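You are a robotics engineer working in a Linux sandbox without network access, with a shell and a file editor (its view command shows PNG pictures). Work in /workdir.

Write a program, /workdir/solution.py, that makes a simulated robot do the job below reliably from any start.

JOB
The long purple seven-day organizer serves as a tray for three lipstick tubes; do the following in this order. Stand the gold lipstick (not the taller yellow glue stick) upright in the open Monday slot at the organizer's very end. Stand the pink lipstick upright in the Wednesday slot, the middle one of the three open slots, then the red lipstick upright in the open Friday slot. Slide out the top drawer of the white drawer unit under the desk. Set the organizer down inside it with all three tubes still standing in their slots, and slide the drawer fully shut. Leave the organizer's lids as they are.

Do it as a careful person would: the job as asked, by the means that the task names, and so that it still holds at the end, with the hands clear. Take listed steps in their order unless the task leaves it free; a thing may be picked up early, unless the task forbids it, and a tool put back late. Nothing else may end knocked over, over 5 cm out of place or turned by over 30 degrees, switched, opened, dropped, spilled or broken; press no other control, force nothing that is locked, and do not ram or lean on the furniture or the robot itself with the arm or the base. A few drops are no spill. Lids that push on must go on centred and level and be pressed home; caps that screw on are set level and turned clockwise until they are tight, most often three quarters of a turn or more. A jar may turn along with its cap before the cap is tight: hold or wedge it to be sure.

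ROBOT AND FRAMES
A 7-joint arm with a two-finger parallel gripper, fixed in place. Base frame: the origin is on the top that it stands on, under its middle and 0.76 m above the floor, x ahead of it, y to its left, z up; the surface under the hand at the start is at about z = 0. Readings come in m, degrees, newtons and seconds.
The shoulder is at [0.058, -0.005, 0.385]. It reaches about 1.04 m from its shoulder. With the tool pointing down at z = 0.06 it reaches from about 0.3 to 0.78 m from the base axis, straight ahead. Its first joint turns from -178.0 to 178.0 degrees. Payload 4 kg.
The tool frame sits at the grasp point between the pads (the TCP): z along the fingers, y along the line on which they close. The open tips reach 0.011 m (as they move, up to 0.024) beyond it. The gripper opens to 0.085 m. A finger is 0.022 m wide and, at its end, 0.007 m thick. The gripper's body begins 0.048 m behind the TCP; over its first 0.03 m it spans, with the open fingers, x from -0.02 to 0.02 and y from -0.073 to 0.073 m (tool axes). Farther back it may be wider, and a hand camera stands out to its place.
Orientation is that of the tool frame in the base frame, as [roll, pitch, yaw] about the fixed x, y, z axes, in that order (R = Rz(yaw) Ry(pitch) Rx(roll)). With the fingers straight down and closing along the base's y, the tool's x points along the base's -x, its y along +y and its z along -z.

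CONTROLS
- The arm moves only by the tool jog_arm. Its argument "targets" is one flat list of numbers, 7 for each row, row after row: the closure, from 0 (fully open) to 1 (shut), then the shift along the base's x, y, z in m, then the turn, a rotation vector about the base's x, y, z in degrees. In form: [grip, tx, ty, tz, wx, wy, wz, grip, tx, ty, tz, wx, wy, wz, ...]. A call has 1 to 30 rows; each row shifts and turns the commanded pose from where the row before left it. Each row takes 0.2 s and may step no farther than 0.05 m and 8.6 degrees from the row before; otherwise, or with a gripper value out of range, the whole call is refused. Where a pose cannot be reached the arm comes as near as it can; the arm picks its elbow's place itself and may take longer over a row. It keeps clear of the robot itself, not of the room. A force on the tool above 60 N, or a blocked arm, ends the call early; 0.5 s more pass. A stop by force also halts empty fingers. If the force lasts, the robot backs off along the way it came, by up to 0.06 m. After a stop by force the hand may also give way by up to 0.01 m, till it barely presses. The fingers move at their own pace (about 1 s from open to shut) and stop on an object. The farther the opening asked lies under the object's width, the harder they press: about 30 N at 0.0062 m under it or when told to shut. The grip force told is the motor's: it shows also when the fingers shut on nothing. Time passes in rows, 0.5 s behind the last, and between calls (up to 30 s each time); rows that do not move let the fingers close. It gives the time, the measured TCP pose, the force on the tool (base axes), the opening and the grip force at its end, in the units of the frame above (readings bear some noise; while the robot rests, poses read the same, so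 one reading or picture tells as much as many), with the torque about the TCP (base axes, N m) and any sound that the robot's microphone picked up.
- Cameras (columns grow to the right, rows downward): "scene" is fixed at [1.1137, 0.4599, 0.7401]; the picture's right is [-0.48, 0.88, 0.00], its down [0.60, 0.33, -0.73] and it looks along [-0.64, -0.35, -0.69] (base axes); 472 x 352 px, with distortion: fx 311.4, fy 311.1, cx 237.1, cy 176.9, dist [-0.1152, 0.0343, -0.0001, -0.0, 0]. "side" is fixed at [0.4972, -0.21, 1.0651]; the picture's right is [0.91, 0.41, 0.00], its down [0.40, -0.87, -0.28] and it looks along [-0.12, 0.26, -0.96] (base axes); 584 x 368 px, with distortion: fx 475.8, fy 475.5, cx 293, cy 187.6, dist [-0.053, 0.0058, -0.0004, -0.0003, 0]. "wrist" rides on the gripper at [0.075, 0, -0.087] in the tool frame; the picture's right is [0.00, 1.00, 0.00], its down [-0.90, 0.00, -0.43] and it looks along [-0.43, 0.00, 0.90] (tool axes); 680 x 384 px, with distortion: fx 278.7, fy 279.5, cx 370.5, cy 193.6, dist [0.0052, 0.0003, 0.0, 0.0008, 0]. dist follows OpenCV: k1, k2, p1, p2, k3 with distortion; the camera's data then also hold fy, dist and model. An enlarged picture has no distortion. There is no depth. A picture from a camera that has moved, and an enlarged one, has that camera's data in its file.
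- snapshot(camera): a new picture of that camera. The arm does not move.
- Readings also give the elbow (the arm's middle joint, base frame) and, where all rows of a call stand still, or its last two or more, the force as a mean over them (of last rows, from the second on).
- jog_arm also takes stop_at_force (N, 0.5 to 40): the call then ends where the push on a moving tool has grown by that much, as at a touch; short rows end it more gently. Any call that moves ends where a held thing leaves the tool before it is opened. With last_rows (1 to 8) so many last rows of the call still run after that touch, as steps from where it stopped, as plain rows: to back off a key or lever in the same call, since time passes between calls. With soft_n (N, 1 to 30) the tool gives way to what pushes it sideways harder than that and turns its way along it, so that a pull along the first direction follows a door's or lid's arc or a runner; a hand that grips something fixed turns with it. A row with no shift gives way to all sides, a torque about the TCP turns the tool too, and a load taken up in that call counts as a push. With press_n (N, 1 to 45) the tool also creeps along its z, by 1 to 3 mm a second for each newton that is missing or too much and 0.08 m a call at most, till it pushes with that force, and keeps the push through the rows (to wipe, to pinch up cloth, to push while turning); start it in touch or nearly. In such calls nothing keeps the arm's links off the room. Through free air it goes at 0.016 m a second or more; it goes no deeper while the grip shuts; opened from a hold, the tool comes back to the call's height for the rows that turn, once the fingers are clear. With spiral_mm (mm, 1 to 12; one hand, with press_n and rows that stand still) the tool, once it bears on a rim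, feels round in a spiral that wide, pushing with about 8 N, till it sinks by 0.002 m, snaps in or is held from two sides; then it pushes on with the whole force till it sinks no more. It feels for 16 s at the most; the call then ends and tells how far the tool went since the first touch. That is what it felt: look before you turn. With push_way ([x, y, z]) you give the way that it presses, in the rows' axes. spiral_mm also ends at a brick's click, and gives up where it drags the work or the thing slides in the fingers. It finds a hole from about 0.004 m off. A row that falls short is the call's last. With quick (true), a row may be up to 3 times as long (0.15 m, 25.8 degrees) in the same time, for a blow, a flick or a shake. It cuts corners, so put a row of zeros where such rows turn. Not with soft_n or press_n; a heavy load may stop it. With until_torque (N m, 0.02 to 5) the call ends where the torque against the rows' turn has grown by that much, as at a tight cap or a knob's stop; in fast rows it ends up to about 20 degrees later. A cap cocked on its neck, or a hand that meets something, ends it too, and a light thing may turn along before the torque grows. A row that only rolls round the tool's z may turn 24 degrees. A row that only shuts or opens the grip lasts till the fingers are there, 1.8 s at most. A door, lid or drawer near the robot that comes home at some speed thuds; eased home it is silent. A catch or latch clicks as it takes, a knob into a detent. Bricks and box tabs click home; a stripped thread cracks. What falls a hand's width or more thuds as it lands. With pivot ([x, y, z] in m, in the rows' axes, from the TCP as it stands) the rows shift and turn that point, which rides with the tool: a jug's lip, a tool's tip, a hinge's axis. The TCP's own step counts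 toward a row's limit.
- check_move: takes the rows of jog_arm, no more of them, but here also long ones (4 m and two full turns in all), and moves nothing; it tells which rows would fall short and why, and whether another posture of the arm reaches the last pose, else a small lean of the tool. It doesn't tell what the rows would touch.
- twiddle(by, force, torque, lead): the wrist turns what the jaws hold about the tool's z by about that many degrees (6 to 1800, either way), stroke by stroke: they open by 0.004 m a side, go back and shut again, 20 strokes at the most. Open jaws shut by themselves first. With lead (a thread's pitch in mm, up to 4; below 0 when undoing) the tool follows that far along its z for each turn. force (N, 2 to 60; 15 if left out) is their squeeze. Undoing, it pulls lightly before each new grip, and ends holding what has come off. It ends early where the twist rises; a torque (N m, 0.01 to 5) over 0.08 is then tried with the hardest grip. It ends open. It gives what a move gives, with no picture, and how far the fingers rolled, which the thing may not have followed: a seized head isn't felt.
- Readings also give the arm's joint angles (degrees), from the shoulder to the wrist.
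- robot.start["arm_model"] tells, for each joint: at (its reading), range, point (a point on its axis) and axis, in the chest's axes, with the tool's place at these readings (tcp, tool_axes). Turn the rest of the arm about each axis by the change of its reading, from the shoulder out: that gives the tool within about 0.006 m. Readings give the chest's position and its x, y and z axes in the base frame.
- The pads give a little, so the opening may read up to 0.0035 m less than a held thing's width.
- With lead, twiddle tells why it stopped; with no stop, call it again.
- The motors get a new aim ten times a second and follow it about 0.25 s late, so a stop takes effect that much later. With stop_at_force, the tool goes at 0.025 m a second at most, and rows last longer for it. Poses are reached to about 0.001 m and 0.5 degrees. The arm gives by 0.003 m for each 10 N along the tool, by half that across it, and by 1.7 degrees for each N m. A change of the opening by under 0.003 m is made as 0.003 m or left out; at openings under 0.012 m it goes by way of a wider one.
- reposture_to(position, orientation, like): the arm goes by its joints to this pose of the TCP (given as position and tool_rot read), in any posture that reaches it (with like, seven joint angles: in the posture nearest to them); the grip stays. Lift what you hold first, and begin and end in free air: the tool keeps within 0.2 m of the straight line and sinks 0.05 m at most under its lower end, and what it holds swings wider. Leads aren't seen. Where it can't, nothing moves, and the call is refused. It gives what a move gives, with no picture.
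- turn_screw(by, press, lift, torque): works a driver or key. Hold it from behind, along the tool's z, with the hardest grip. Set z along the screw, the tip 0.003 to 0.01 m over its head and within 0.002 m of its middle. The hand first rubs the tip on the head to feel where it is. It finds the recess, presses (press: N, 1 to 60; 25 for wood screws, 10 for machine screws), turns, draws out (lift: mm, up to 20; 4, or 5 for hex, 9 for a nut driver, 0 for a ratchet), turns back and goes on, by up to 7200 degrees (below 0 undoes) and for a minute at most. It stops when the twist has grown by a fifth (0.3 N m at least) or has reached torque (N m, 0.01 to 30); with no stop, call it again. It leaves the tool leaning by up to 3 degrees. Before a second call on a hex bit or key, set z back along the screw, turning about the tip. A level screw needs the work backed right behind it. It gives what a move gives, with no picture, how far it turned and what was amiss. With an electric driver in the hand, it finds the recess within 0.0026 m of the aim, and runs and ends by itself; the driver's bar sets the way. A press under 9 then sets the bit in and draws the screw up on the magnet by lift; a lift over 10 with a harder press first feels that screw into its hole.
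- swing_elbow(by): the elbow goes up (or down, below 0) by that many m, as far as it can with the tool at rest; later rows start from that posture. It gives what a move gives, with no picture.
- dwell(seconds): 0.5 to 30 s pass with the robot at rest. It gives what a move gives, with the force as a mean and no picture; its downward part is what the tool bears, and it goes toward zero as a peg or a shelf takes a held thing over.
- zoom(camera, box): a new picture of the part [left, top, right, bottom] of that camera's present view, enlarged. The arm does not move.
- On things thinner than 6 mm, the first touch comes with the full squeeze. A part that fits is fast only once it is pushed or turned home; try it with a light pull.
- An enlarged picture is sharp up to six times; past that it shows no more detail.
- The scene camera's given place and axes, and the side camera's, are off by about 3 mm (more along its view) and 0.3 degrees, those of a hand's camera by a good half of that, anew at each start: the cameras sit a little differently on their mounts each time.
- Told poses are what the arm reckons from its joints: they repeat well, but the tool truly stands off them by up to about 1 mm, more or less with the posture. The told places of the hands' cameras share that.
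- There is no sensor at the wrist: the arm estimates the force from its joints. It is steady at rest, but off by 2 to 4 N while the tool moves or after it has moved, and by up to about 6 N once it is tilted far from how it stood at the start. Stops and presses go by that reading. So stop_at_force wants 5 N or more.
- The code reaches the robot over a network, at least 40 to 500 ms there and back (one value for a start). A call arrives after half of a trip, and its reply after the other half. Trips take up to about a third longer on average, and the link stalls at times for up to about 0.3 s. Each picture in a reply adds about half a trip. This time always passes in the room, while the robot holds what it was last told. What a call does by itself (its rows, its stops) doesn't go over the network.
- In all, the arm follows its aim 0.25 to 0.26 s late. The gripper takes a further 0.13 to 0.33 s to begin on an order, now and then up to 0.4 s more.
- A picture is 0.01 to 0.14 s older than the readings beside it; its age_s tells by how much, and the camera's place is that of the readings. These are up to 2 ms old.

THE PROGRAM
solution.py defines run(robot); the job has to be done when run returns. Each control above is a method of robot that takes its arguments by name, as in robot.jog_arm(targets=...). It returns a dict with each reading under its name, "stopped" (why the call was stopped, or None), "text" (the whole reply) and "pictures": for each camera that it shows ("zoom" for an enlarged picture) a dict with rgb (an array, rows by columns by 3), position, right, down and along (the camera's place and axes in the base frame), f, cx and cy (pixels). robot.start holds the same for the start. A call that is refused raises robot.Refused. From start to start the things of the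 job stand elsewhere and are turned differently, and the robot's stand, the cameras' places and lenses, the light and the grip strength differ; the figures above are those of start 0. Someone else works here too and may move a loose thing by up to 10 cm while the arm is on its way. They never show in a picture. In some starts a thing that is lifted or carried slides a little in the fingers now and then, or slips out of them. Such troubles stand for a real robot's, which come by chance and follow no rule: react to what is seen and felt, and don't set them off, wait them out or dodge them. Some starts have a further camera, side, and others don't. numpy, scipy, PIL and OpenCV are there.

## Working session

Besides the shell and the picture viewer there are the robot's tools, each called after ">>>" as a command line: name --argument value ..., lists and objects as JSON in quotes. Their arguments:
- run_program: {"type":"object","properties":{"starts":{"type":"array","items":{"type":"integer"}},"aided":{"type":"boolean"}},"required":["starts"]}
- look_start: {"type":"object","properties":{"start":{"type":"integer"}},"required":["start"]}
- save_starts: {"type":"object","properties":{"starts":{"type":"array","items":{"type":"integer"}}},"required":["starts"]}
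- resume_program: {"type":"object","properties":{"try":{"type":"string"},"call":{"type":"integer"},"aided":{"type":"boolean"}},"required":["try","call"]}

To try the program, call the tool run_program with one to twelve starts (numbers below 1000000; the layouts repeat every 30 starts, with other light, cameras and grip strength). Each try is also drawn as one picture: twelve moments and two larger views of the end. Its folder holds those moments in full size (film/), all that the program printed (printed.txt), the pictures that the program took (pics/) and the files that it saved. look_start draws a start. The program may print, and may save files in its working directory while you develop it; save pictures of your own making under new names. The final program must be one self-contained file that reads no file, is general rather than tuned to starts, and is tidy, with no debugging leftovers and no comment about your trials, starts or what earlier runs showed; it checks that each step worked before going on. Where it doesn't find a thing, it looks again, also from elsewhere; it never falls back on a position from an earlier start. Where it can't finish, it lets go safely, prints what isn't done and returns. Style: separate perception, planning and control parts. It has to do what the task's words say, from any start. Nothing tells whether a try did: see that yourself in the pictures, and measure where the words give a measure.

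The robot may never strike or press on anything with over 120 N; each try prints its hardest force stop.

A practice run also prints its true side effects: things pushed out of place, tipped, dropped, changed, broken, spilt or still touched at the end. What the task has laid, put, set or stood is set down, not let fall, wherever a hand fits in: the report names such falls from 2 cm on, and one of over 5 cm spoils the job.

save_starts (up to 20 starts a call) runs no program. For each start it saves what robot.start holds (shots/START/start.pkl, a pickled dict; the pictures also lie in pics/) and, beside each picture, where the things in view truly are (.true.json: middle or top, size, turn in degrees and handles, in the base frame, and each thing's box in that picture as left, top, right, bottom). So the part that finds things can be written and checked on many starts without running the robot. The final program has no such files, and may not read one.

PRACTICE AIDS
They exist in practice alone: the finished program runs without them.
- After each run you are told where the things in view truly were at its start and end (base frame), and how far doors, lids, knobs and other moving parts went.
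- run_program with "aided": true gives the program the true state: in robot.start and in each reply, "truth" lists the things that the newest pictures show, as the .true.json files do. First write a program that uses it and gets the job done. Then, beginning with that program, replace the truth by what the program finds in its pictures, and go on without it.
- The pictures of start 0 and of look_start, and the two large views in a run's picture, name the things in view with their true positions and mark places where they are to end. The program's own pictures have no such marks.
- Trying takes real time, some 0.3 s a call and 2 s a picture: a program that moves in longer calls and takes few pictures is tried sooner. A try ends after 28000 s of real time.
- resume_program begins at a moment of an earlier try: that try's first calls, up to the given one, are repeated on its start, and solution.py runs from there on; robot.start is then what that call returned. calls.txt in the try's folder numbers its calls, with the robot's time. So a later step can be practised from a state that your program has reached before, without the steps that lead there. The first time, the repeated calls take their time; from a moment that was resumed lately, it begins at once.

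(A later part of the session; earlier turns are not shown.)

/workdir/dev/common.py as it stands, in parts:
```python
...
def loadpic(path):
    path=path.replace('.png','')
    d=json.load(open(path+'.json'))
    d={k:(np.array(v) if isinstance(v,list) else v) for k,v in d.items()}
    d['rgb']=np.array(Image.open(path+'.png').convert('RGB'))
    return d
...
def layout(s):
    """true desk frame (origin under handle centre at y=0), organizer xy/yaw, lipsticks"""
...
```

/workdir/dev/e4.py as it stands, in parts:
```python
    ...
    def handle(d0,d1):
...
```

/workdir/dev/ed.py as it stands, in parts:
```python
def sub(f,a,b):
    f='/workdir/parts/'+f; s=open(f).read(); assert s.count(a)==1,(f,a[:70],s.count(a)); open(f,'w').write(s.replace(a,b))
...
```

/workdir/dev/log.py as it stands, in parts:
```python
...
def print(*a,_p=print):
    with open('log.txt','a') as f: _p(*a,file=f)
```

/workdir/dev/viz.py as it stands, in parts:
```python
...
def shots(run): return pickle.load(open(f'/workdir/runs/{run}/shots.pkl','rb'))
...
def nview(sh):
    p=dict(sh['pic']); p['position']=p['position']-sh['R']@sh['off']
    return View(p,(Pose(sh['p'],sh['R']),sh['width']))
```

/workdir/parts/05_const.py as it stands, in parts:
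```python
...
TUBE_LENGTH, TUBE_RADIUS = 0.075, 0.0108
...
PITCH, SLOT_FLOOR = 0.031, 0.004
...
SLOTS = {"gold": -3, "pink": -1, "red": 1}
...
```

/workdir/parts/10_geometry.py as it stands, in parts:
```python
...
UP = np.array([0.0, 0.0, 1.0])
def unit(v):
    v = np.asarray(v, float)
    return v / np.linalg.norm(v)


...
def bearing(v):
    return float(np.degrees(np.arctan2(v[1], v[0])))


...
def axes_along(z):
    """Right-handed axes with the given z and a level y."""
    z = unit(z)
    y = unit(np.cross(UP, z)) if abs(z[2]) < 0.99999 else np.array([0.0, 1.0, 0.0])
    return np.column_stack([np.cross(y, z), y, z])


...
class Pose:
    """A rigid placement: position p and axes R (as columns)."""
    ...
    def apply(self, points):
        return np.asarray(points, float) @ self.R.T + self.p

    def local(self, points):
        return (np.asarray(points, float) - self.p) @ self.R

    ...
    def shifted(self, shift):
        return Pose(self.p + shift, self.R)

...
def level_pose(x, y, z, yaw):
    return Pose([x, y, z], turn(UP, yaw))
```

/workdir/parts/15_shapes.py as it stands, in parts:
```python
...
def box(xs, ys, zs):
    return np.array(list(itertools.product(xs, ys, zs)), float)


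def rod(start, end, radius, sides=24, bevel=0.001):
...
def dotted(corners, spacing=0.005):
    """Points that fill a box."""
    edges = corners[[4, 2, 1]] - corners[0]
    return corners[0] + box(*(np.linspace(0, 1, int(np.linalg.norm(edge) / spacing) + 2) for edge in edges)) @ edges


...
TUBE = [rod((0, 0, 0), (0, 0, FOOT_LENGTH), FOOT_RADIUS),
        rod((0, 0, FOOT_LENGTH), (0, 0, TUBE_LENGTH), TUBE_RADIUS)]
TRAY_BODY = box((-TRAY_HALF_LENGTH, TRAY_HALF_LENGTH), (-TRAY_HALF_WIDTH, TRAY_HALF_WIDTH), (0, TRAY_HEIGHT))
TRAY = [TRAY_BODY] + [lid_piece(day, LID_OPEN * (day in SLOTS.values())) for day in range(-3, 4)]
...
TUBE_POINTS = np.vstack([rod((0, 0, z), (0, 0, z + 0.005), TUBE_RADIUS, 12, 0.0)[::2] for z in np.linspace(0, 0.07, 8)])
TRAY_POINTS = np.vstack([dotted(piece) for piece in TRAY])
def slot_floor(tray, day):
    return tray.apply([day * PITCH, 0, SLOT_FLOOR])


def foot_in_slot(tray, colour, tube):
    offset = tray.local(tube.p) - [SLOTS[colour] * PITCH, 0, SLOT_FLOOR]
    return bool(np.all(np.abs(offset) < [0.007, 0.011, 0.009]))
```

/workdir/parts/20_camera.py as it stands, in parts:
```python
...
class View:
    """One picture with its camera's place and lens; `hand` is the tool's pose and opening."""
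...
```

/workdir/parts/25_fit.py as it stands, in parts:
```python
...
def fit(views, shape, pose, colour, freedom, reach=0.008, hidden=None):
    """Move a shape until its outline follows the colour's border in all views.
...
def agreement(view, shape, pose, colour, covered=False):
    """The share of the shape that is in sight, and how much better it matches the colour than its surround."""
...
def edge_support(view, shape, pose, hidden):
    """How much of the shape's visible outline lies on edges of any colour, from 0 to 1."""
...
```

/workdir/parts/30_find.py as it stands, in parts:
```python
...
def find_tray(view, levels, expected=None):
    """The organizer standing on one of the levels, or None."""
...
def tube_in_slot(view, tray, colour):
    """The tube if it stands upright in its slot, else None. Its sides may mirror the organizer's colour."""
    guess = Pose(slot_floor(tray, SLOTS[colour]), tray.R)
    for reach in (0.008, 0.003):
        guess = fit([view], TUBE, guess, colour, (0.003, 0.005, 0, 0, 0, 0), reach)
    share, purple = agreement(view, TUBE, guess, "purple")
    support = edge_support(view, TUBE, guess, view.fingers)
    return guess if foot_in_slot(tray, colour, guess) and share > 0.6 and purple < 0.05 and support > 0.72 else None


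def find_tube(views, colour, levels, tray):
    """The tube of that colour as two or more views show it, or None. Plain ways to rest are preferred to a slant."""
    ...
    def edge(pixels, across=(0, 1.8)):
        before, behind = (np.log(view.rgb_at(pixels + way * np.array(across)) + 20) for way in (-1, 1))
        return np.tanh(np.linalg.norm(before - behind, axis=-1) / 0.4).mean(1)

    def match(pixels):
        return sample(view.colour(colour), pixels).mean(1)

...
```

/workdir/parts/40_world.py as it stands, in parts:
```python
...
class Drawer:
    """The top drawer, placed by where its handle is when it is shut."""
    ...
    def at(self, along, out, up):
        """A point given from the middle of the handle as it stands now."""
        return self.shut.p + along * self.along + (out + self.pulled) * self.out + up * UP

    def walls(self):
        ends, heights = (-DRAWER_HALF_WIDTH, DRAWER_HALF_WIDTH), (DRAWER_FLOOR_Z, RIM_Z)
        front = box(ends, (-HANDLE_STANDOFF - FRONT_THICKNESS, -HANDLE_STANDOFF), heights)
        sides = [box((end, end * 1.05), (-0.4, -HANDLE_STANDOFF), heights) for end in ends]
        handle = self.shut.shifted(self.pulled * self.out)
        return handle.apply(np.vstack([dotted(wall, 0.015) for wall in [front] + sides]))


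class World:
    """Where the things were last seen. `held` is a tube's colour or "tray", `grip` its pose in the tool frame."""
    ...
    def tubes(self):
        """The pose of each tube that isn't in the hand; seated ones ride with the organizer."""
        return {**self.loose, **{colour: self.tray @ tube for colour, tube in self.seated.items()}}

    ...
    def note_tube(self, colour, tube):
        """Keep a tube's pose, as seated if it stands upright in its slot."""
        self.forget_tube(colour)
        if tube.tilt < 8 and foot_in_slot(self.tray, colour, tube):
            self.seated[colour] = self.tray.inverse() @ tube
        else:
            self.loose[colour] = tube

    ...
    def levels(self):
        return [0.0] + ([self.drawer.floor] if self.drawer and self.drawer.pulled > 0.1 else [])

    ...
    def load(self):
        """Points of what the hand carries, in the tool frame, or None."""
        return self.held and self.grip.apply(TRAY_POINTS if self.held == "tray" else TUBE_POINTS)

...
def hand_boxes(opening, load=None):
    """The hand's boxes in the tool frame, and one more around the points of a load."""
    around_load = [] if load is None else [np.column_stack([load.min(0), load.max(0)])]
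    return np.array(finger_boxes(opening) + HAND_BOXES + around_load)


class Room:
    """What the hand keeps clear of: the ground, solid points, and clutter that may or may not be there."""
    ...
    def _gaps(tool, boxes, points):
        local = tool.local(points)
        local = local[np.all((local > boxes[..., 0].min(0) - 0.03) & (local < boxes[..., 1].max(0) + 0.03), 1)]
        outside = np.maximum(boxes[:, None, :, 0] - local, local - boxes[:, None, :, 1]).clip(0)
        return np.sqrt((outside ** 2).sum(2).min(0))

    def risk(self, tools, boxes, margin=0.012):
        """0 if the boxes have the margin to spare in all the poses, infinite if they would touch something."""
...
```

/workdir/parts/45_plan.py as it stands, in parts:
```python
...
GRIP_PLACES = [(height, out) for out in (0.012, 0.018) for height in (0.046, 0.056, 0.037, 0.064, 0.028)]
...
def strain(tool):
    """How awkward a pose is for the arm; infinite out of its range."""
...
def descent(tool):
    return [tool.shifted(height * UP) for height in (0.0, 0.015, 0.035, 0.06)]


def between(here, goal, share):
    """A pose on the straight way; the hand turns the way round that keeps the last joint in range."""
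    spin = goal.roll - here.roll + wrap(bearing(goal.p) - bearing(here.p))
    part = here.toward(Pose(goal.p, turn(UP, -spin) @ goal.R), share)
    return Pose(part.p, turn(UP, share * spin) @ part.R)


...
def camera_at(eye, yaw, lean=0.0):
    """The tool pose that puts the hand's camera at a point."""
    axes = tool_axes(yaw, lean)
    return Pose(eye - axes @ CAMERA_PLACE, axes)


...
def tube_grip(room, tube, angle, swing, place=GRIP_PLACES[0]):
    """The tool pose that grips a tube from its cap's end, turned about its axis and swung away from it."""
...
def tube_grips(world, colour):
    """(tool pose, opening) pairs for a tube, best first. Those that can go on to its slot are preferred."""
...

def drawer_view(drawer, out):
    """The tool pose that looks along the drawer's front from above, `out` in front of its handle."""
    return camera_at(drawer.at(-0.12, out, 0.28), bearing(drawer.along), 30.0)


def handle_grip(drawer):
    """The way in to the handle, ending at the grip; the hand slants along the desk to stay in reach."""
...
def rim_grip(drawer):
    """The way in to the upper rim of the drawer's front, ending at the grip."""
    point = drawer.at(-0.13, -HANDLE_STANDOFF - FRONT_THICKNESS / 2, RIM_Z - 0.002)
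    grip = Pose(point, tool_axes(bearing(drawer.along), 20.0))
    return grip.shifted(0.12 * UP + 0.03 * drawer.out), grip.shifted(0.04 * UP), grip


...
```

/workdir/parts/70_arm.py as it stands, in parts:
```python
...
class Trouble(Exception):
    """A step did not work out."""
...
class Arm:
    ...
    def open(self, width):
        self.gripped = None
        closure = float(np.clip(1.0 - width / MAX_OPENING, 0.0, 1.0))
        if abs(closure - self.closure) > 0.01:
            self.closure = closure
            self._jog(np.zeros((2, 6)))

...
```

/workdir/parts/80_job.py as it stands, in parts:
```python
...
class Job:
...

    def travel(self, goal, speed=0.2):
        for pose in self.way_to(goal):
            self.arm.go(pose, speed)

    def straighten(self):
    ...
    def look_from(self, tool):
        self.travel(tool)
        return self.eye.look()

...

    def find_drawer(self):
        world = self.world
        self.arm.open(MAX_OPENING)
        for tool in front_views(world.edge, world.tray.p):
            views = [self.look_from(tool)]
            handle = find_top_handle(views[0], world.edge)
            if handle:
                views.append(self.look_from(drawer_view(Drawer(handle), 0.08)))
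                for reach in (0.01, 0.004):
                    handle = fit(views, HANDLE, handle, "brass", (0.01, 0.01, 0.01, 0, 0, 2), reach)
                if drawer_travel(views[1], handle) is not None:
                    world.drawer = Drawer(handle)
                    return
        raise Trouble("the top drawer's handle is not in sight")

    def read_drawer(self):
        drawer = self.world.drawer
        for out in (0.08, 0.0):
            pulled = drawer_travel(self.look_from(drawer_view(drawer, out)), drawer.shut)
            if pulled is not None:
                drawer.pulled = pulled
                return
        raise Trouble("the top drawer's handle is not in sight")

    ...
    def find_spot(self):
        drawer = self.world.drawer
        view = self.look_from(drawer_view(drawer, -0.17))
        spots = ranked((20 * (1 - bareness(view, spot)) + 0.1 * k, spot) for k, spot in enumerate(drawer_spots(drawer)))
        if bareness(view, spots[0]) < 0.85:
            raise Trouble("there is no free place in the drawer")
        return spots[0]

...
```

```bash
cd /workdir/dev; cat t20.py; echo ------; cat t23.py; echo -----; cat t24.py; echo ----; cat show.py common.py; ls ../runs/027_start176/*.pkl 2>/dev/null; nproc
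```

```text
from viz import *
import re
rows=[]
for r in sorted(glob.glob('/workdir/runs/0[12][0236789]_*/shots.pkl')):
    run=r.split('/')[-2]
    try: L=open(r.replace('shots.pkl','log.txt')).read().split('\n')
    except Exception: continue
    if not any('tube_in_slot' in l for l in L): continue
    S=pickle.load(open(r,'rb')); k=None
    for l in L:
        m=re.match(r' +PIC (\d+)',l)
        if m: k=int(m.group(1))
        m=re.search(r'find_tray +\(\[(.*?)\] y(\S+)',l)
        if m: tray=level_pose(*(np.array(eval(m.group(1)))*1e-3),float(m.group(2)))
        m=re.search(r"tube_in_slot \['(\w+)'\] (\S+)",l)
        if m:
            s=S[k]
            if 'png' in s['pic']: s['pic']['rgb']=cv2.imdecode(s['pic'].pop('png'),1)
            v=nview(s); c=m.group(1)
            g=Pose(slot_floor(tray,SLOTS[c]),tray.R)
            for reach in (0.008,0.003): g=fit([v],TUBE,g,c,(0.003,0.005,0,0,0,0),reach)
            share,purple=agreement(v,TUBE,g,'purple'); sup=edge_support(v,TUBE,g,v.fingers)
            rows.append((run,k,c,m.group(2)!='None',round(share,2),round(float(purple),2),round(sup,2),round(tube_score([v],g,c),2),(tray.local(g.p)[:2]*1e3-[SLOTS[c]*31,0]).round(1).tolist()))
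ok=[r for r in rows if r[3]]; print(len(ok),len(rows))
for key,name in ((lambda r:r[6],'support'),(lambda r:-r[5],'purple'),(lambda r:r[4],'share'),(lambda r:r[7],'score')):
    print(name); [print('  ',r) for r in sorted(ok,key=key)[:5]]
print('rejected'); [print('  ',r) for r in rows if not r[3]]
------
from viz import *
import re,time
def state(run,upto):
    S=pickle.load(open(f'/workdir/runs/{run}/shots.pkl','rb')); L=open(f'/workdir/runs/{run}/log.txt').read().split('\n')[:upto]
    w=World(); pics=[]; w.edge=level_pose(.6,.155,0,0)
    for l in L:
        m=re.match(r' +PIC (\d+)',l)
        if m: pics.append(int(m.group(1)))
        m=re.search(r'find_tray +\(\[(.*?)\] y(\S+)',l)
        if m: w.tray=level_pose(*(np.array(eval(m.group(1)))*1e-3),float(m.group(2)))
        m=re.search(r'find_top_handle +\(\[(.*?)\] y(\S+)',l)
        if m: w.drawer=Drawer(level_pose(*(np.array(eval(m.group(1)))*1e-3),float(m.group(2)))); w.drawer.pulled=.3
        m=re.search(r"(find_tube|tube_in_slot) \['(\w+)'\] \(\[(.*?)\]",l)
        if m:
            c=m.group(2)
            if m.group(1)=='find_tube' and S[pics[-1]]['tag'].startswith('inspect_tube'):
                ks=[k for k in pics[-4:] if S[k]['tag'].startswith('inspect_tube')][-2:]
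                for k in ks:
                    if 'png' in S[k]['pic']: S[k]['pic']['rgb']=cv2.imdecode(S[k]['pic'].pop('png'),1)
                V=[nview(S[k]) for k in ks]; t=find_tube(V,c,w.levels(),w.tray); t=fit(V,TUBE,t,c,(0.003,0.003,0.003,5,5,0),reach=0.003)
                w.note_tube(c,cap_first(V[-1],t,c) if t.tilt>50 else t)
            elif m.group(1)=='tube_in_slot' or c not in w.loose: w.note_tube(c,Pose(np.array(eval(m.group(3)))*1e-3))
    return w
if __name__=='__main__':
  for run,upto in (('025_start6',125),('025_start6',230),('025_start11',168),('025_start11',203),('025_start12',259),('018_start4',150)):
    w=state(run,upto); print(run,upto,'seated',list(w.seated))
    for c,t in w.loose.items():
        t0=time.time(); G=tube_grips(w,c); o=f'  {c} tilt {t.tilt:.0f} n={len(G)} {time.time()-t0:.1f}s'
        if G:
            tool,op=G[0]; g=tool.inverse()@t
            o+=f" op {op} tooltilt {180-tool.tilt:.0f} skew {tool.R[2,1]:.2f} swing {180-g.tilt:.0f} tcp-in-tube {(t.local(tool.apply([0,0,.012]))*1e3).round()} firm {is_firm_grip(g)} risk {w.room(c).risk(descent(tool),hand_boxes(op)):.1f}"
            w.held,w.grip=c,g; keep=w.loose; w.loose={k:v for k,v in keep.items() if k!=c}
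            A=aside_poses(w.room(),w.edge,tool.shifted(.04*UP),g); o+=f' aside {len(A)} stand {sum((a@g).tilt<10 for a in A)}'
            w.held=None; w.loose=keep
        print(o)
-----
from t23 import *
w=state('025_start12',259); print(w.tray.p,w.drawer.shut.p,w.drawer.floor)
for c,t in w.loose.items():
    room=w.room(c); print(c,t.p.round(3),t.R[:,2].round(2)); R=[]
    parts={'tray':w.tray.apply(TRAY_POINTS),'wall':w.drawer.walls(),**{k:v.apply(TUBE_POINTS) for k,v in w.tubes().items() if k!=c}}
    for place in GRIP_PLACES:
      for angle,swing in itertools.product(range(0,360,15),(0,15,-15,30,-30,45,-45,60,-60,75,-75)):
        tool=tube_grip(room,t,angle,swing,place)
        if abs(tool.R[2,1])>0.6 or tool.tilt<125 or not np.isfinite(strain(tool)): continue
        B=hand_boxes(0.033); g={k:min(Room._gaps(x,B,P).min(initial=.03) for x in descent(tool)) for k,P in parts.items()}
        R.append((round(min(g.values())*1e3,1),place,angle,swing,round(180-tool.tilt),round(tool.R[2,1],2),{k:round(v*1e3) for k,v in g.items()}))
    print(len(R)); [print('  ',r) for r in sorted(R,key=lambda r:-r[0])[:6]]
----
from common import *
def shots(run): return pickle.load(open(glob.glob(f'/workdir/runs/{run}*/shots.pkl')[0],'rb'))
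if __name__=='__main__':
    S=shots(sys.argv[1]); cols=int(sys.argv[2]); sc=float(sys.argv[3]); keys=sys.argv[4:]
    S=[(i,s) for i,s in enumerate(S) if not keys or str(i) in keys or any(k in s['tag'] for k in keys if not k.isdigit())]
    mont([s['pic']['rgb'] for i,s in S],'/tmp/a.png',cols,sc,[f"{i} {s['tag']}" for i,s in S])
import glob,json,pickle,sys,os
import numpy as np
from PIL import Image
sys.path.insert(0,'/workdir')
from mont import mont
def load_parts(g):
    for f in sorted(glob.glob('/workdir/parts/*.py')):
        exec(compile(open(f).read(),f,'exec'),g)
def loadpic(path):
    path=path.replace('.png','')
    d=json.load(open(path+'.json'))
    d={k:(np.array(v) if isinstance(v,list) else v) for k,v in d.items()}
    d['rgb']=np.array(Image.open(path+'.png').convert('RGB'))
    return d
def start(s): return pickle.load(open(f'/workdir/shots/{s}/start.pkl','rb'))
def truth(s):
    T={}
    for f in glob.glob(f'/workdir/shots/{s}/pics/*.true.json'):
        for t in json.load(open(f))['things']:
            T.setdefault(t['name'],[])
            if t.get('centre',t.get('top')) not in [u.get('centre',u.get('top')) for u in T[t['name']]]: T[t['name']].append(t)
    return T
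def onplane(p,uv,n,d):
    r=p['along']+p['right']*(uv[0]-p['cx'])/p['f']+p['down']*(uv[1]-p['cy'])/p['f']
    n=np.array(n,float); return p['position']+r*(d-n@p['position'])/(n@r)
np.set_printoptions(precision=4,suppress=True,linewidth=160)
def layout(s):
    """true desk frame (origin under handle centre at y=0), organizer xy/yaw, lipsticks"""
    T=truth(s%30); s=s%30
    o=T['pill organizer'][0]
    out=np.array([0,1.,0]) if s not in (17,21) else np.array([-1,1.,0])/2**.5
    along=np.cross(out,[0,0,1.])
    ref={'gold':(-0.275,-0.05),'pink':(-0.115,-0.06),'red':(-0.295,0.04)}
    ls=[np.array(t['centre'])*[1,1,0] for t in T['lipstick']]
    best=None
    for n,(x,y) in ref.items():
        org=ls[0]-x*along-y*out
        P={m:org+a*along+b*out for m,(a,b) in ref.items()}
        e=sum(min(np.linalg.norm(l-p) for p in P.values()) for l in ls)
        if best is None or e<best[0]: best=(e,org,P)
    return dict(origin=best[1],out=out,along=along,tubes=best[2],org=o['centre'],yaw=o['yaw'],handle=best[1]+0.14*out+[0,0,-0.138])
2
```

```bash
cd /workdir/dev; cat > t27.py <<'E'
from viz import *
import re
TOP=[rod((0,0,TUBE_LENGTH-0.002),(0,0,TUBE_LENGTH),TUBE_RADIUS)]
def feats(v,tray,c):
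    g=Pose(slot_floor(tray,SLOTS[c]),tray.R)
    for reach in (0.008,0.003): g=fit([v],TUBE,g,c,(0.003,0.005,0,0,0,0),reach)
    share,purple=agreement(v,TUBE,g,'purple'); sup=edge_support(v,TUBE,g,v.fingers)
    top=edge_support(v,TOP,g,v.fingers)
    ok=foot_in_slot(tray,c,g) and share>.6 and purple<.05 and sup>.72
    return dict(ok=ok,sup=round(sup,2),top=round(top,2),off=(tray.local(g.p)[:2]*1e3-[SLOTS[c]*31,0]).round(1).tolist()),g
rows=[]
if __name__=='__main__':
  for r in sorted(glob.glob('/workdir/runs/0[12][02356789]_*/shots.pkl')):
    run=r.split('/')[-2]
    try: L=open(r.replace('shots.pkl','log.txt')).read().split('\n')
    except Exception: continue
    if not any('tube_in_slot' in l for l in L): continue
    S=pickle.load(open(r,'rb')); k=None
    for l in L:
        m=re.match(r' +PIC (\d+)',l)
        if m: k=int(m.group(1))
        m=re.search(r'find_tray +\(\[(.*?)\] y(\S+)',l)
        if m: tray=level_pose(*(np.array(eval(m.group(1)))*1e-3),float(m.group(2)))
        m=re.search(r"tube_in_slot \['(\w+)'\] (\S+)",l)
        if m:
            s=S[k]
            if 'png' in s['pic']: s['pic']['rgb']=cv2.imdecode(s['pic'].pop('png'),1)
            v=nview(s); c=m.group(1); f,g=feats(v,tray,c)
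            if f['ok']: rows.append((run,k,c,f))
  print(len(rows)); 
  for r in sorted(rows,key=lambda r:r[3]['top'])[:25]: print(r)
  print(np.percentile([r[3]['top'] for r in rows],[1,5,25,50]))
  print(np.percentile([r[3]['off'][1] for r in rows],[0,1,5,25,50,75,95,99,100]))
  for k in (164,217,240,254,267,280,293,307,320):
    p=loadpic(f'/workdir/runs/027_start176/pics/{k}_wrist'); v=View(p); tray=find_tray(v,[0.0],level_pose(.615,.069,0,-27))
    print(k,[(c,feats(v,tray,c)[0]) for c in ('pink','red')])
E
time python3 t27.py
```

```text
454
('012_start21', 10, 'gold', {'ok': True, 'sup': 0.95, 'top': 0.81, 'off': [-0.8, -0.2]})
('025_start13', 39, 'pink', {'ok': True, 'sup': 0.86, 'top': 0.81, 'off': [-0.2, -0.7]})
('018_start2', 41, 'gold', {'ok': True, 'sup': 0.91, 'top': 0.82, 'off': [-0.7, 2.9]})
('012_start21', 16, 'gold', {'ok': True, 'sup': 0.95, 'top': 0.83, 'off': [-1.0, -0.3]})
('012_start21', 22, 'gold', {'ok': True, 'sup': 0.95, 'top': 0.83, 'off': [-1.0, -0.3]})
('016_start21', 11, 'gold', {'ok': True, 'sup': 0.96, 'top': 0.83, 'off': [-1.0, -0.4]})
('016_start21', 25, 'gold', {'ok': True, 'sup': 0.95, 'top': 0.83, 'off': [-0.9, -0.4]})
('016_start21', 31, 'gold', {'ok': True, 'sup': 0.94, 'top': 0.83, 'off': [-0.8, -0.4]})
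('018_start2', 63, 'gold', {'ok': True, 'sup': 0.92, 'top': 0.83, 'off': [-0.7, 3.0]})
('019_start0', 28, 'gold', {'ok': True, 'sup': 0.91, 'top': 0.83, 'off': [0.2, 0.5]})
('023_start8', 15, 'gold', {'ok': True, 'sup': 1.0, 'top': 0.83, 'off': [1.3, 2.0]})
('018_start2', 57, 'gold', {'ok': True, 'sup': 0.92, 'top': 0.84, 'off': [-0.5, 2.9]})
('019_start10', 47, 'gold', {'ok': True, 'sup': 1.0, 'top': 0.84, 'off': [-0.4, 2.4]})
('020_start3066', 35, 'gold', {'ok': True, 'sup': 1.0, 'top': 0.84, 'off': [-0.2, 0.7]})
('020_start5229', 35, 'gold', {'ok': True, 'sup': 1.0, 'top': 0.84, 'off': [-1.1, 0.9]})
('012_start6', 22, 'pink', {'ok': True, 'sup': 0.89, 'top': 0.85, 'off': [-0.9, -0.7]})
('018_start9', 40, 'gold', {'ok': True, 'sup': 1.0, 'top': 0.85, 'off': [0.7, 1.4]})
('020_start7451', 36, 'pink', {'ok': True, 'sup': 0.82, 'top': 0.85, 'off': [2.8, 0.3]})
('016_start21', 18, 'gold', {'ok': True, 'sup': 0.95, 'top': 0.86, 'off': [-1.2, -0.6]})
('018_start2', 65, 'pink', {'ok': True, 'sup': 0.88, 'top': 0.86, 'off': [1.4, -0.7]})
('022_start8', 22, 'gold', {'ok': True, 'sup': 1.0, 'top': 0.86, 'off': [1.4, 1.8]})
('023_start8', 8, 'gold', {'ok': True, 'sup': 1.0, 'top': 0.86, 'off': [1.3, 2.0]})
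('012_start21', 38, 'gold', {'ok': True, 'sup': 0.99, 'top': 0.87, 'off': [-0.2, -1.0]})
('012_start21', 53, 'gold', {'ok': True, 'sup': 0.99, 'top': 0.87, 'off': [-0.1, -0.8]})
('016_start21', 33, 'gold', {'ok': True, 'sup': 1.0, 'top': 0.87, 'off': [0.4, -1.1]})
[0.83 0.87 0.96 0.99]
[-5.8   -5.7   -2.5   -0.1    0.7    1.5    2.8    5.547  6.1  ]
164 [('pink', {'ok': True, 'sup': 0.99, 'top': 1.0, 'off': [0.4, 0.9]}), ('red', {'ok': True, 'sup': 1.0, 'top': 1.0, 'off': [1.4, 1.8]})]
217 [('pink', {'ok': True, 'sup': 0.79, 'top': 0.56, 'off': [4.3, 4.7]}), ('red', {'ok': True, 'sup': 0.83, 'top': 0.61, 'off': [4.1, 4.2]})]
240 [('pink', {'ok': True, 'sup': 0.79, 'top': 0.54, 'off': [4.3, 4.4]}), ('red', {'ok': True, 'sup': 0.83, 'top': 0.62, 'off': [3.7, 3.5]})]
254 [('pink', {'ok': True, 'sup': 0.81, 'top': 0.56, 'off': [3.9, 4.6]}), ('red', {'ok': True, 'sup': 0.83, 'top': 0.62, 'off': [3.7, 3.6]})]
267 [('pink', {'ok': True, 'sup': 0.8, 'top': 0.59, 'off': [4.3, 4.4]}), ('red', {'ok': True, 'sup': 0.82, 'top': 0.62, 'off': [3.8, 3.7]})]
280 [('pink', {'ok': True, 'sup': 0.83, 'top': 0.55, 'off': [3.8, 4.5]}), ('red', {'ok': True, 'sup': 0.82, 'top': 0.6, 'off': [3.7, 4.0]})]
293 [('pink', {'ok': True, 'sup': 0.8, 'top': 0.56, 'off': [4.3, 4.4]}), ('red', {'ok': True, 'sup': 0.83, 'top': 0.63, 'off': [3.8, 3.8]})]
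307 [('pink', {'ok': True, 'sup': 0.82, 'top': 0.55, 'off': [4.2, 4.4]}), ('red', {'ok': True, 'sup': 0.83, 'top': 0.63, 'off': [3.9, 4.0]})]
320 [('pink', {'ok': True, 'sup': 0.81, 'top': 0.57, 'off': [4.0, 4.6]}), ('red', {'ok': False, 'sup': 0.68, 'top': 0.73, 'off': [0.3, 2.4]})]
real	0m32.142s
user	0m30.880s
sys	0m0.757s
```

```bash
cd /workdir/dev; cat > t28.py <<'E'
from viz import *
def world(s):
    L=layout(s); w=World(); w.tray=level_pose(*L['org'][:2],0,L['yaw'])
    R=np.column_stack([np.cross(L['out'],UP),L['out'],UP])
    w.drawer=Drawer(Pose(L['handle'],R)); w.edge=Pose(L['origin']+0.15*L['out'],R)
    for c,d in SLOTS.items(): w.seated[c]=Pose([d*PITCH,0,SLOT_FLOOR])
    return w
def gap(w,tool,op):
    P=np.vstack([w.tray.apply(TRAY_POINTS)]+[t.apply(TUBE_POINTS) for t in w.tubes().values()])
    return int(Room._gaps(tool,hand_boxes(op),P).min(initial=.03)*1e3)
if __name__=='__main__':
  for s in range(30):
    w=world(s); d=w.drawer
    o=f"{s:2d} over {w.edge.local(w.tray.apply(TRAY_POINTS))[:,1].max()*1e3:5.0f} view {gap(w,drawer_view(d,.08),.085)} view0 {gap(w,drawer_view(d,0),.045)}"
    far,near,grip=handle_grip(d); o+=f" handle {min(gap(w,between(far,near,t),.03) for t in (0,.3,.6,1))} {gap(w,grip,.03)}"
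    d.pulled=.125; far,near,grip=rim_grip(d); o+=f" rim {min(gap(w,between(far,near,t),.046) for t in (0,.3,.6,1))} {gap(w,grip,.046)}"
    d.pulled=.28; o+=f" spot {gap(w,drawer_view(d,-.17),.046)}"
    print(o)
  w=world(0); d=w.drawer
  for n,tool,op in [('far',handle_grip(d)[0],.03),('near',handle_grip(d)[1],.03),('grip',handle_grip(d)[2],.03),('view',drawer_view(d,.08),.085)]:
    C=tool.apply(np.vstack([dotted(box(*b),.01) for b in hand_boxes(op)])); E=w.edge.local(C); print(n,tool.p,E[(E[:,2]>0)&(E[:,2]<.1),1].min(initial=9))
E
python3 t28.py
```

```text
 0 over   -16 view 30 view0 0 handle 30 30 rim 30 30 spot 30
 1 over    10 view 5 view0 0 handle 30 30 rim 0 8 spot 30
 2 over   -11 view 13 view0 0 handle 30 30 rim 23 30 spot 30
 3 over   -20 view 13 view0 0 handle 30 30 rim 26 30 spot 30
 4 over   -28 view 30 view0 30 handle 30 30 rim 30 30 spot 30
 5 over   -38 view 30 view0 0 handle 30 30 rim 30 30 spot 30
 6 over    -8 view 30 view0 30 handle 30 30 rim 30 30 spot 30
 7 over   -40 view 30 view0 0 handle 30 30 rim 30 30 spot 30
 8 over   -32 view 25 view0 0 handle 30 30 rim 30 30 spot 30
 9 over   -58 view 30 view0 24 handle 30 30 rim 30 30 spot 30
10 over   -28 view 30 view0 14 handle 30 30 rim 30 30 spot 30
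11 over   -61 view 30 view0 0 handle 30 30 rim 30 30 spot 30
12 over     2 view 19 view0 0 handle 30 30 rim 5 13 spot 30
13 over   -66 view 30 view0 1 handle 30 30 rim 30 30 spot 30
14 over    -0 view 4 view0 0 handle 30 30 rim 6 16 spot 30
15 over   -20 view 30 view0 0 handle 30 30 rim 28 26 spot 30
16 over   -26 view 30 view0 1 handle 30 30 rim 30 30 spot 30
17 over    -1 view 5 view0 0 handle 30 30 rim 12 22 spot 30
18 over     7 view 0 view0 0 handle 30 30 rim 5 15 spot 30
19 over   -61 view 30 view0 2 handle 30 30 rim 30 30 spot 30
20 over    -5 view 30 view0 30 handle 30 30 rim 30 30 spot 30
21 over   -17 view 30 view0 0 handle 30 30 rim 25 23 spot 30
22 over     6 view 0 view0 0 handle 22 30 rim 4 0 spot 30
23 over     3 view 0 view0 0 handle 30 30 rim 4 15 spot 30
24 over   -19 view 30 view0 0 handle 30 30 rim 30 30 spot 30
25 over   -72 view 30 view0 13 handle 30 30 rim 30 30 spot 30
26 over    13 view 0 view0 0 handle 27 30 rim 0 8 spot 28
27 over     3 view 30 view0 0 handle 30 30 rim 29 24 spot 30
28 over     1 view 30 view0 30 handle 30 30 rim 30 30 spot 30
29 over   -77 view 30 view0 30 handle 30 30 rim 30 30 spot 30
far [0.5735 0.2365 0.0369] 0.05011845892938174
near [ 0.6135  0.1865 -0.0931] 0.04371238421269988
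grip [ 0.6335  0.1434 -0.1347] 0.0642314360803139
view [0.5235 0.22   0.0292] -0.006499999999999978
```

```bash
cd /workdir/dev; cat ed.py; cat > e5.py <<'E'
from ed import *
sub('45_plan','''def drawer_view(drawer, out):
    """The tool pose that looks along the drawer's front from above, `out` in front of its handle."""
    return camera_at(drawer.at(-0.12, out, 0.28), bearing(drawer.along), 30.0)
''','''def drawer_view(room, opening, drawer, out):
    """The tool pose that looks down `out` in front of the handle, from higher up where things are in the way."""
    eyes = [drawer.at(-0.12, out + 0.4 * rise, 0.28 + rise) for rise in np.arange(0.0, 0.13, 0.02)]
    tools = [camera_at(eye, bearing(drawer.along), 30.0) for eye in eyes]
    return min(tools, key=lambda tool: room.risk([tool], hand_boxes(opening), margin=0.025))
''')
sub('80_job','''    def travel(self, goal, speed=0.2):
''','''    def travel(self, goal, speed=0.2):
        if np.isinf(self.world.room().risk([goal], hand_boxes(self.arm.width))):
            raise Trouble(f"there is no room for the hand at {goal.p.round(3)}")
''')
sub('80_job','''    def find_drawer(self):
''','''    def look_at_drawer(self, drawer, out):
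        return self.look_from(drawer_view(self.world.room(), self.arm.width, drawer, out))

    def find_drawer(self):
''')
sub('80_job','self.look_from(drawer_view(Drawer(handle), 0.08))','self.look_at_drawer(Drawer(handle), 0.1)')
sub('80_job','self.look_from(drawer_view(drawer, out))','self.look_at_drawer(drawer, out)')
sub('80_job','self.look_from(drawer_view(drawer, -0.17))','self.look_at_drawer(drawer, -0.17)')
sub('30_find','''    support = edge_support(view, TUBE, guess, view.fingers)
    return guess if foot_in_slot(tray, colour, guess) and share > 0.6 and purple < 0.05 and support > 0.72 else None
''','''    whole, top = (edge_support(view, shape, guess, view.fingers) for shape in (TUBE, TUBE_TOP))
    upright = share > 0.6 and purple < 0.05 and whole > 0.72 and top > 0.77
    return guess if upright and foot_in_slot(tray, colour, guess) else None
''')
sub('15_shapes','''TRAY_BODY = box''','''TUBE_TOP = [rod((0, 0, TUBE_LENGTH - 0.002), (0, 0, TUBE_LENGTH), TUBE_RADIUS)]
TRAY_BODY = box''')
E
python3 e5.py
cat > t29.py <<'E'
from t28 import *
for s in range(30):
    w=world(s); d=w.drawer; d.shut=d.shut.shifted(0.005*d.out); r=w.room(); o=f'{s:2d}'
    for op,out,p in ((.085,.1,0),(.03,.08,0),(.03,0,0),(.046,.08,.145),(.046,-.17,.28),(.046,-.17,.3)):
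        d.pulled=p; r=w.room(); t=drawer_view(r,op,d,out); o+=f" | z{t.p[2]:.2f} g{gap(w,t,op)} s{strain(t):.1f}"
    print(o)
E
python3 t29.py
cat > t30.py <<'E'
from viz import *
def pv(k): return View(loadpic(glob.glob(f'/workdir/runs/027_start176/pics/{k}_*.png')[0]))
w=World(); w.edge=level_pose(.6,.155,0,0); w.drawer=Drawer(level_pose(.715,.145,-.139,0)); w.drawer.pulled=.3
w.tray=find_tray(pv(217),[0.0],level_pose(.615,.069,0,-27)); print(w.tray.p,w.tray.yaw)
V=[pv(222),pv(227)]
t=find_tube(V,'gold',w.levels(),w.tray); t=fit(V,TUBE,t,'gold',(0.003,0.003,0.003,5,5,0),reach=0.003); print(t.tilt,w.tray.local(t.p),w.tray.local(t.apply([0,0,.075])),t.apply([0,0,.033]),t.apply([0,0,.052]))
w.note_tube('gold',t)
ax=w.tray.R@unit(np.array([0,-.93,.37]))
for c in ('pink','red'): w.loose[c]=Pose(w.tray.apply([SLOTS[c]*PITCH,0.012,0.017]),axes_along(ax))
if __name__=='__main__':
  for c,t in w.loose.items():
    print(c,len(tube_grips(w,c)))
    room=w.room(c); R=[]
    parts={'tray':w.tray.apply(TRAY_POINTS),'wall':w.drawer.walls(),**{k:v.apply(TUBE_POINTS) for k,v in w.tubes().items() if k!=c}}
    for place in GRIP_PLACES:
      for angle,swing in itertools.product(range(0,360,15),(0,15,-15,30,-30,45,-45,60,-60,75,-75)):
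        tool=tube_grip(room,t,angle,swing,place)
        if abs(tool.R[2,1])>0.6 or tool.tilt<125 or not np.isfinite(strain(tool)): continue
        B=hand_boxes(0.033); g={k:min(Room._gaps(x,B,P).min(initial=.03) for x in descent(tool)) for k,P in parts.items()}
        g['shut']=Room._gaps(tool,hand_boxes(.0216),room.solid).min(initial=.03)
        R.append((round(min(g.values())*1e3,1),place,angle,swing,round(180-tool.tilt),round(tool.R[2,1],2),{k:round(v*1e3) for k,v in g.items()}))
    print(len(R)); [print('  ',r) for r in sorted(R,key=lambda r:-r[0])[:8]]
E
python3 t30.py
```

```text
def sub(f,a,b):
    f='/workdir/parts/'+f; s=open(f).read(); assert s.count(a)==1,(f,a[:70],s.count(a)); open(f,'w').write(s.replace(a,b))
def cut(f,a,b,new):
    f='/workdir/parts/'+f; s=open(f).read(); assert s.count(a)==1,(f,a,s.count(a)); i=s.index(a); j=s.index(b,i) if b else len(s); open(f,'w').write(s[:i]+new+s[j:])
[ 0.6145  0.0656 -0.0085] -27.073056620132032
35.807858444732275 [-0.0948 -0.0033  0.0164] [-0.0968  0.0406  0.0772] [0.5366 0.1234 0.0347] [0.5412 0.1335 0.0501]
gold 34
1249
   (np.float64(6.1), (0.064, 0.018), 0, -75, 39, np.float64(0.04), {'tray': 7, 'wall': 30, 'pink': 30, 'red': 30, 'shut': 6})
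   (np.float64(6.1), (0.064, 0.018), 180, 75, 39, np.float64(-0.04), {'tray': 7, 'wall': 30, 'pink': 30, 'red': 30, 'shut': 6})
   (np.float64(5.7), (0.064, 0.018), 165, 75, 40, np.float64(0.12), {'tray': 7, 'wall': 30, 'pink': 30, 'red': 30, 'shut': 6})
   (np.float64(5.7), (0.064, 0.018), 345, -75, 40, np.float64(-0.12), {'tray': 7, 'wall': 30, 'pink': 30, 'red': 30, 'shut': 6})
   (np.float64(5.1), (0.064, 0.018), 0, -60, 24, np.float64(0.04), {'tray': 6, 'wall': 30, 'pink': 30, 'red': 30, 'shut': 5})
   (np.float64(5.1), (0.064, 0.018), 180, 60, 24, np.float64(-0.04), {'tray': 6, 'wall': 30, 'pink': 30, 'red': 30, 'shut': 5})
   (np.float64(4.5), (0.064, 0.018), 165, 60, 26, np.float64(0.12), {'tray': 6, 'wall': 30, 'pink': 30, 'red': 30, 'shut': 5})
   (np.float64(4.5), (0.064, 0.018), 345, -60, 26, np.float64(-0.12), {'tray': 6, 'wall': 30, 'pink': 30, 'red': 30, 'shut': 5})
pink 174
447
   (np.float64(20.8), (0.064, 0.018), 0, -15, 53, np.float64(0.0), {'tray': 22, 'wall': 30, 'gold': 30, 'red': 21, 'shut': 21})
   (np.float64(20.8), (0.064, 0.018), 180, 15, 53, np.float64(0.0), {'tray': 22, 'wall': 30, 'gold': 30, 'red': 21, 'shut': 21})
   (np.float64(20.6), (0.064, 0.018), 0, -30, 38, np.float64(0.0), {'tray': 21, 'wall': 30, 'gold': 30, 'red': 21, 'shut': 21})
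   (np.float64(20.6), (0.064, 0.018), 180, 30, 38, np.float64(0.0), {'tray': 21, 'wall': 30, 'gold': 30, 'red': 21, 'shut': 21})
   (np.float64(20.0), (0.064, 0.018), 15, -15, 54, np.float64(0.24), {'tray': 20, 'wall': 30, 'gold': 30, 'red': 22, 'shut': 20})
   (np.float64(20.0), (0.064, 0.018), 195, 15, 54, np.float64(-0.24), {'tray': 20, 'wall': 30, 'gold': 30, 'red': 22, 'shut': 20})
   (np.float64(18.3), (0.064, 0.018), 0, -45, 23, np.float64(0.0), {'tray': 19, 'wall': 30, 'gold': 30, 'red': 21, 'shut': 18})
   (np.float64(18.3), (0.064, 0.018), 180, 45, 23, np.float64(0.0), {'tray': 19, 'wall': 30, 'gold': 30, 'red': 21, 'shut': 18})
red 174
440
   (np.float64(20.8), (0.064, 0.018), 0, -15, 53, np.float64(0.0), {'tray': 22, 'wall': 30, 'gold': 30, 'pink': 21, 'shut': 21})
   (np.float64(20.8), (0.064, 0.018), 180, 15, 53, np.float64(0.0), {'tray': 22, 'wall': 30, 'gold': 30, 'pink': 21, 'shut': 21})
   (np.float64(20.6), (0.064, 0.018), 0, -30, 38, np.float64(0.0), {'tray': 21, 'wall': 30, 'gold': 30, 'pink': 21, 'shut': 21})
   (np.float64(20.6), (0.064, 0.018), 180, 30, 38, np.float64(0.0), {'tray': 21, 'wall': 30, 'gold': 30, 'pink': 21, 'shut': 21})
   (np.float64(20.0), (0.064, 0.018), 165, 15, 54, np.float64(0.24), {'tray': 20, 'wall': 30, 'gold': 30, 'pink': 22, 'shut': 20})
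   (np.float64(20.0), (0.064, 0.018), 345, -15, 54, np.float64(-0.24), {'tray': 20, 'wall': 30, 'gold': 30, 'pink': 22, 'shut': 20})
   (np.float64(18.3), (0.064, 0.018), 0, -45, 23, np.float64(0.0), {'tray': 19, 'wall': 30, 'gold': 30, 'pink': 21, 'shut': 18})
   (np.float64(18.3), (0.064, 0.018), 180, 45, 23, np.float64(0.0), {'tray': 19, 'wall': 30, 'gold': 30, 'pink': 21, 'shut': 18})Traceback (most recent call last):
  File "/workdir/dev/e5.py", line 2, in <module>
    sub('45_plan','''def drawer_view(drawer, out):
    ~~~^^^^^^^^^^^^^^^^^^^^^^^^^^^^^^^^^^^^^^^^^^^
        """The tool pose that looks along the drawer's front from above, `out` in front of its handle."""
        ^^^^^^^^^^^^^^^^^^^^^^^^^^^^^^^^^^^^^^^^^^^^^^^^^^^^^^^^^^^^^^^^^^^^^^^^^^^^^^^^^^^^^^^^^^^^^^^^^
    ...<5 lines>...
        return min(tools, key=lambda tool: room.risk([tool], hand_boxes(opening), margin=0.025))
        ^^^^^^^^^^^^^^^^^^^^^^^^^^^^^^^^^^^^^^^^^^^^^^^^^^^^^^^^^^^^^^^^^^^^^^^^^^^^^^^^^^^^^^^^
    ''')
    ^^^^
  File "/workdir/dev/ed.py", line 2, in sub
    f='/workdir/parts/'+f; s=open(f).read(); assert s.count(a)==1,(f,a[:70],s.count(a)); open(f,'w').write(s.replace(a,b))
                             ~~~~^^^
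FileNotFoundError: [Errno 2] No such file or directory: '/workdir/parts/45_plan'
Traceback (most recent call last):
  File "/workdir/dev/t29.py", line 5, in <module>
    d.pulled=p; r=w.room(); t=drawer_view(r,op,d,out); o+=f" | z{t.p[2]:.2f} g{gap(w,t,op)} s{strain(t):.1f}"
                              ~~~~~~~~~~~^^^^^^^^^^^^
TypeError: drawer_view() takes 2 positional arguments but 4 were given
```

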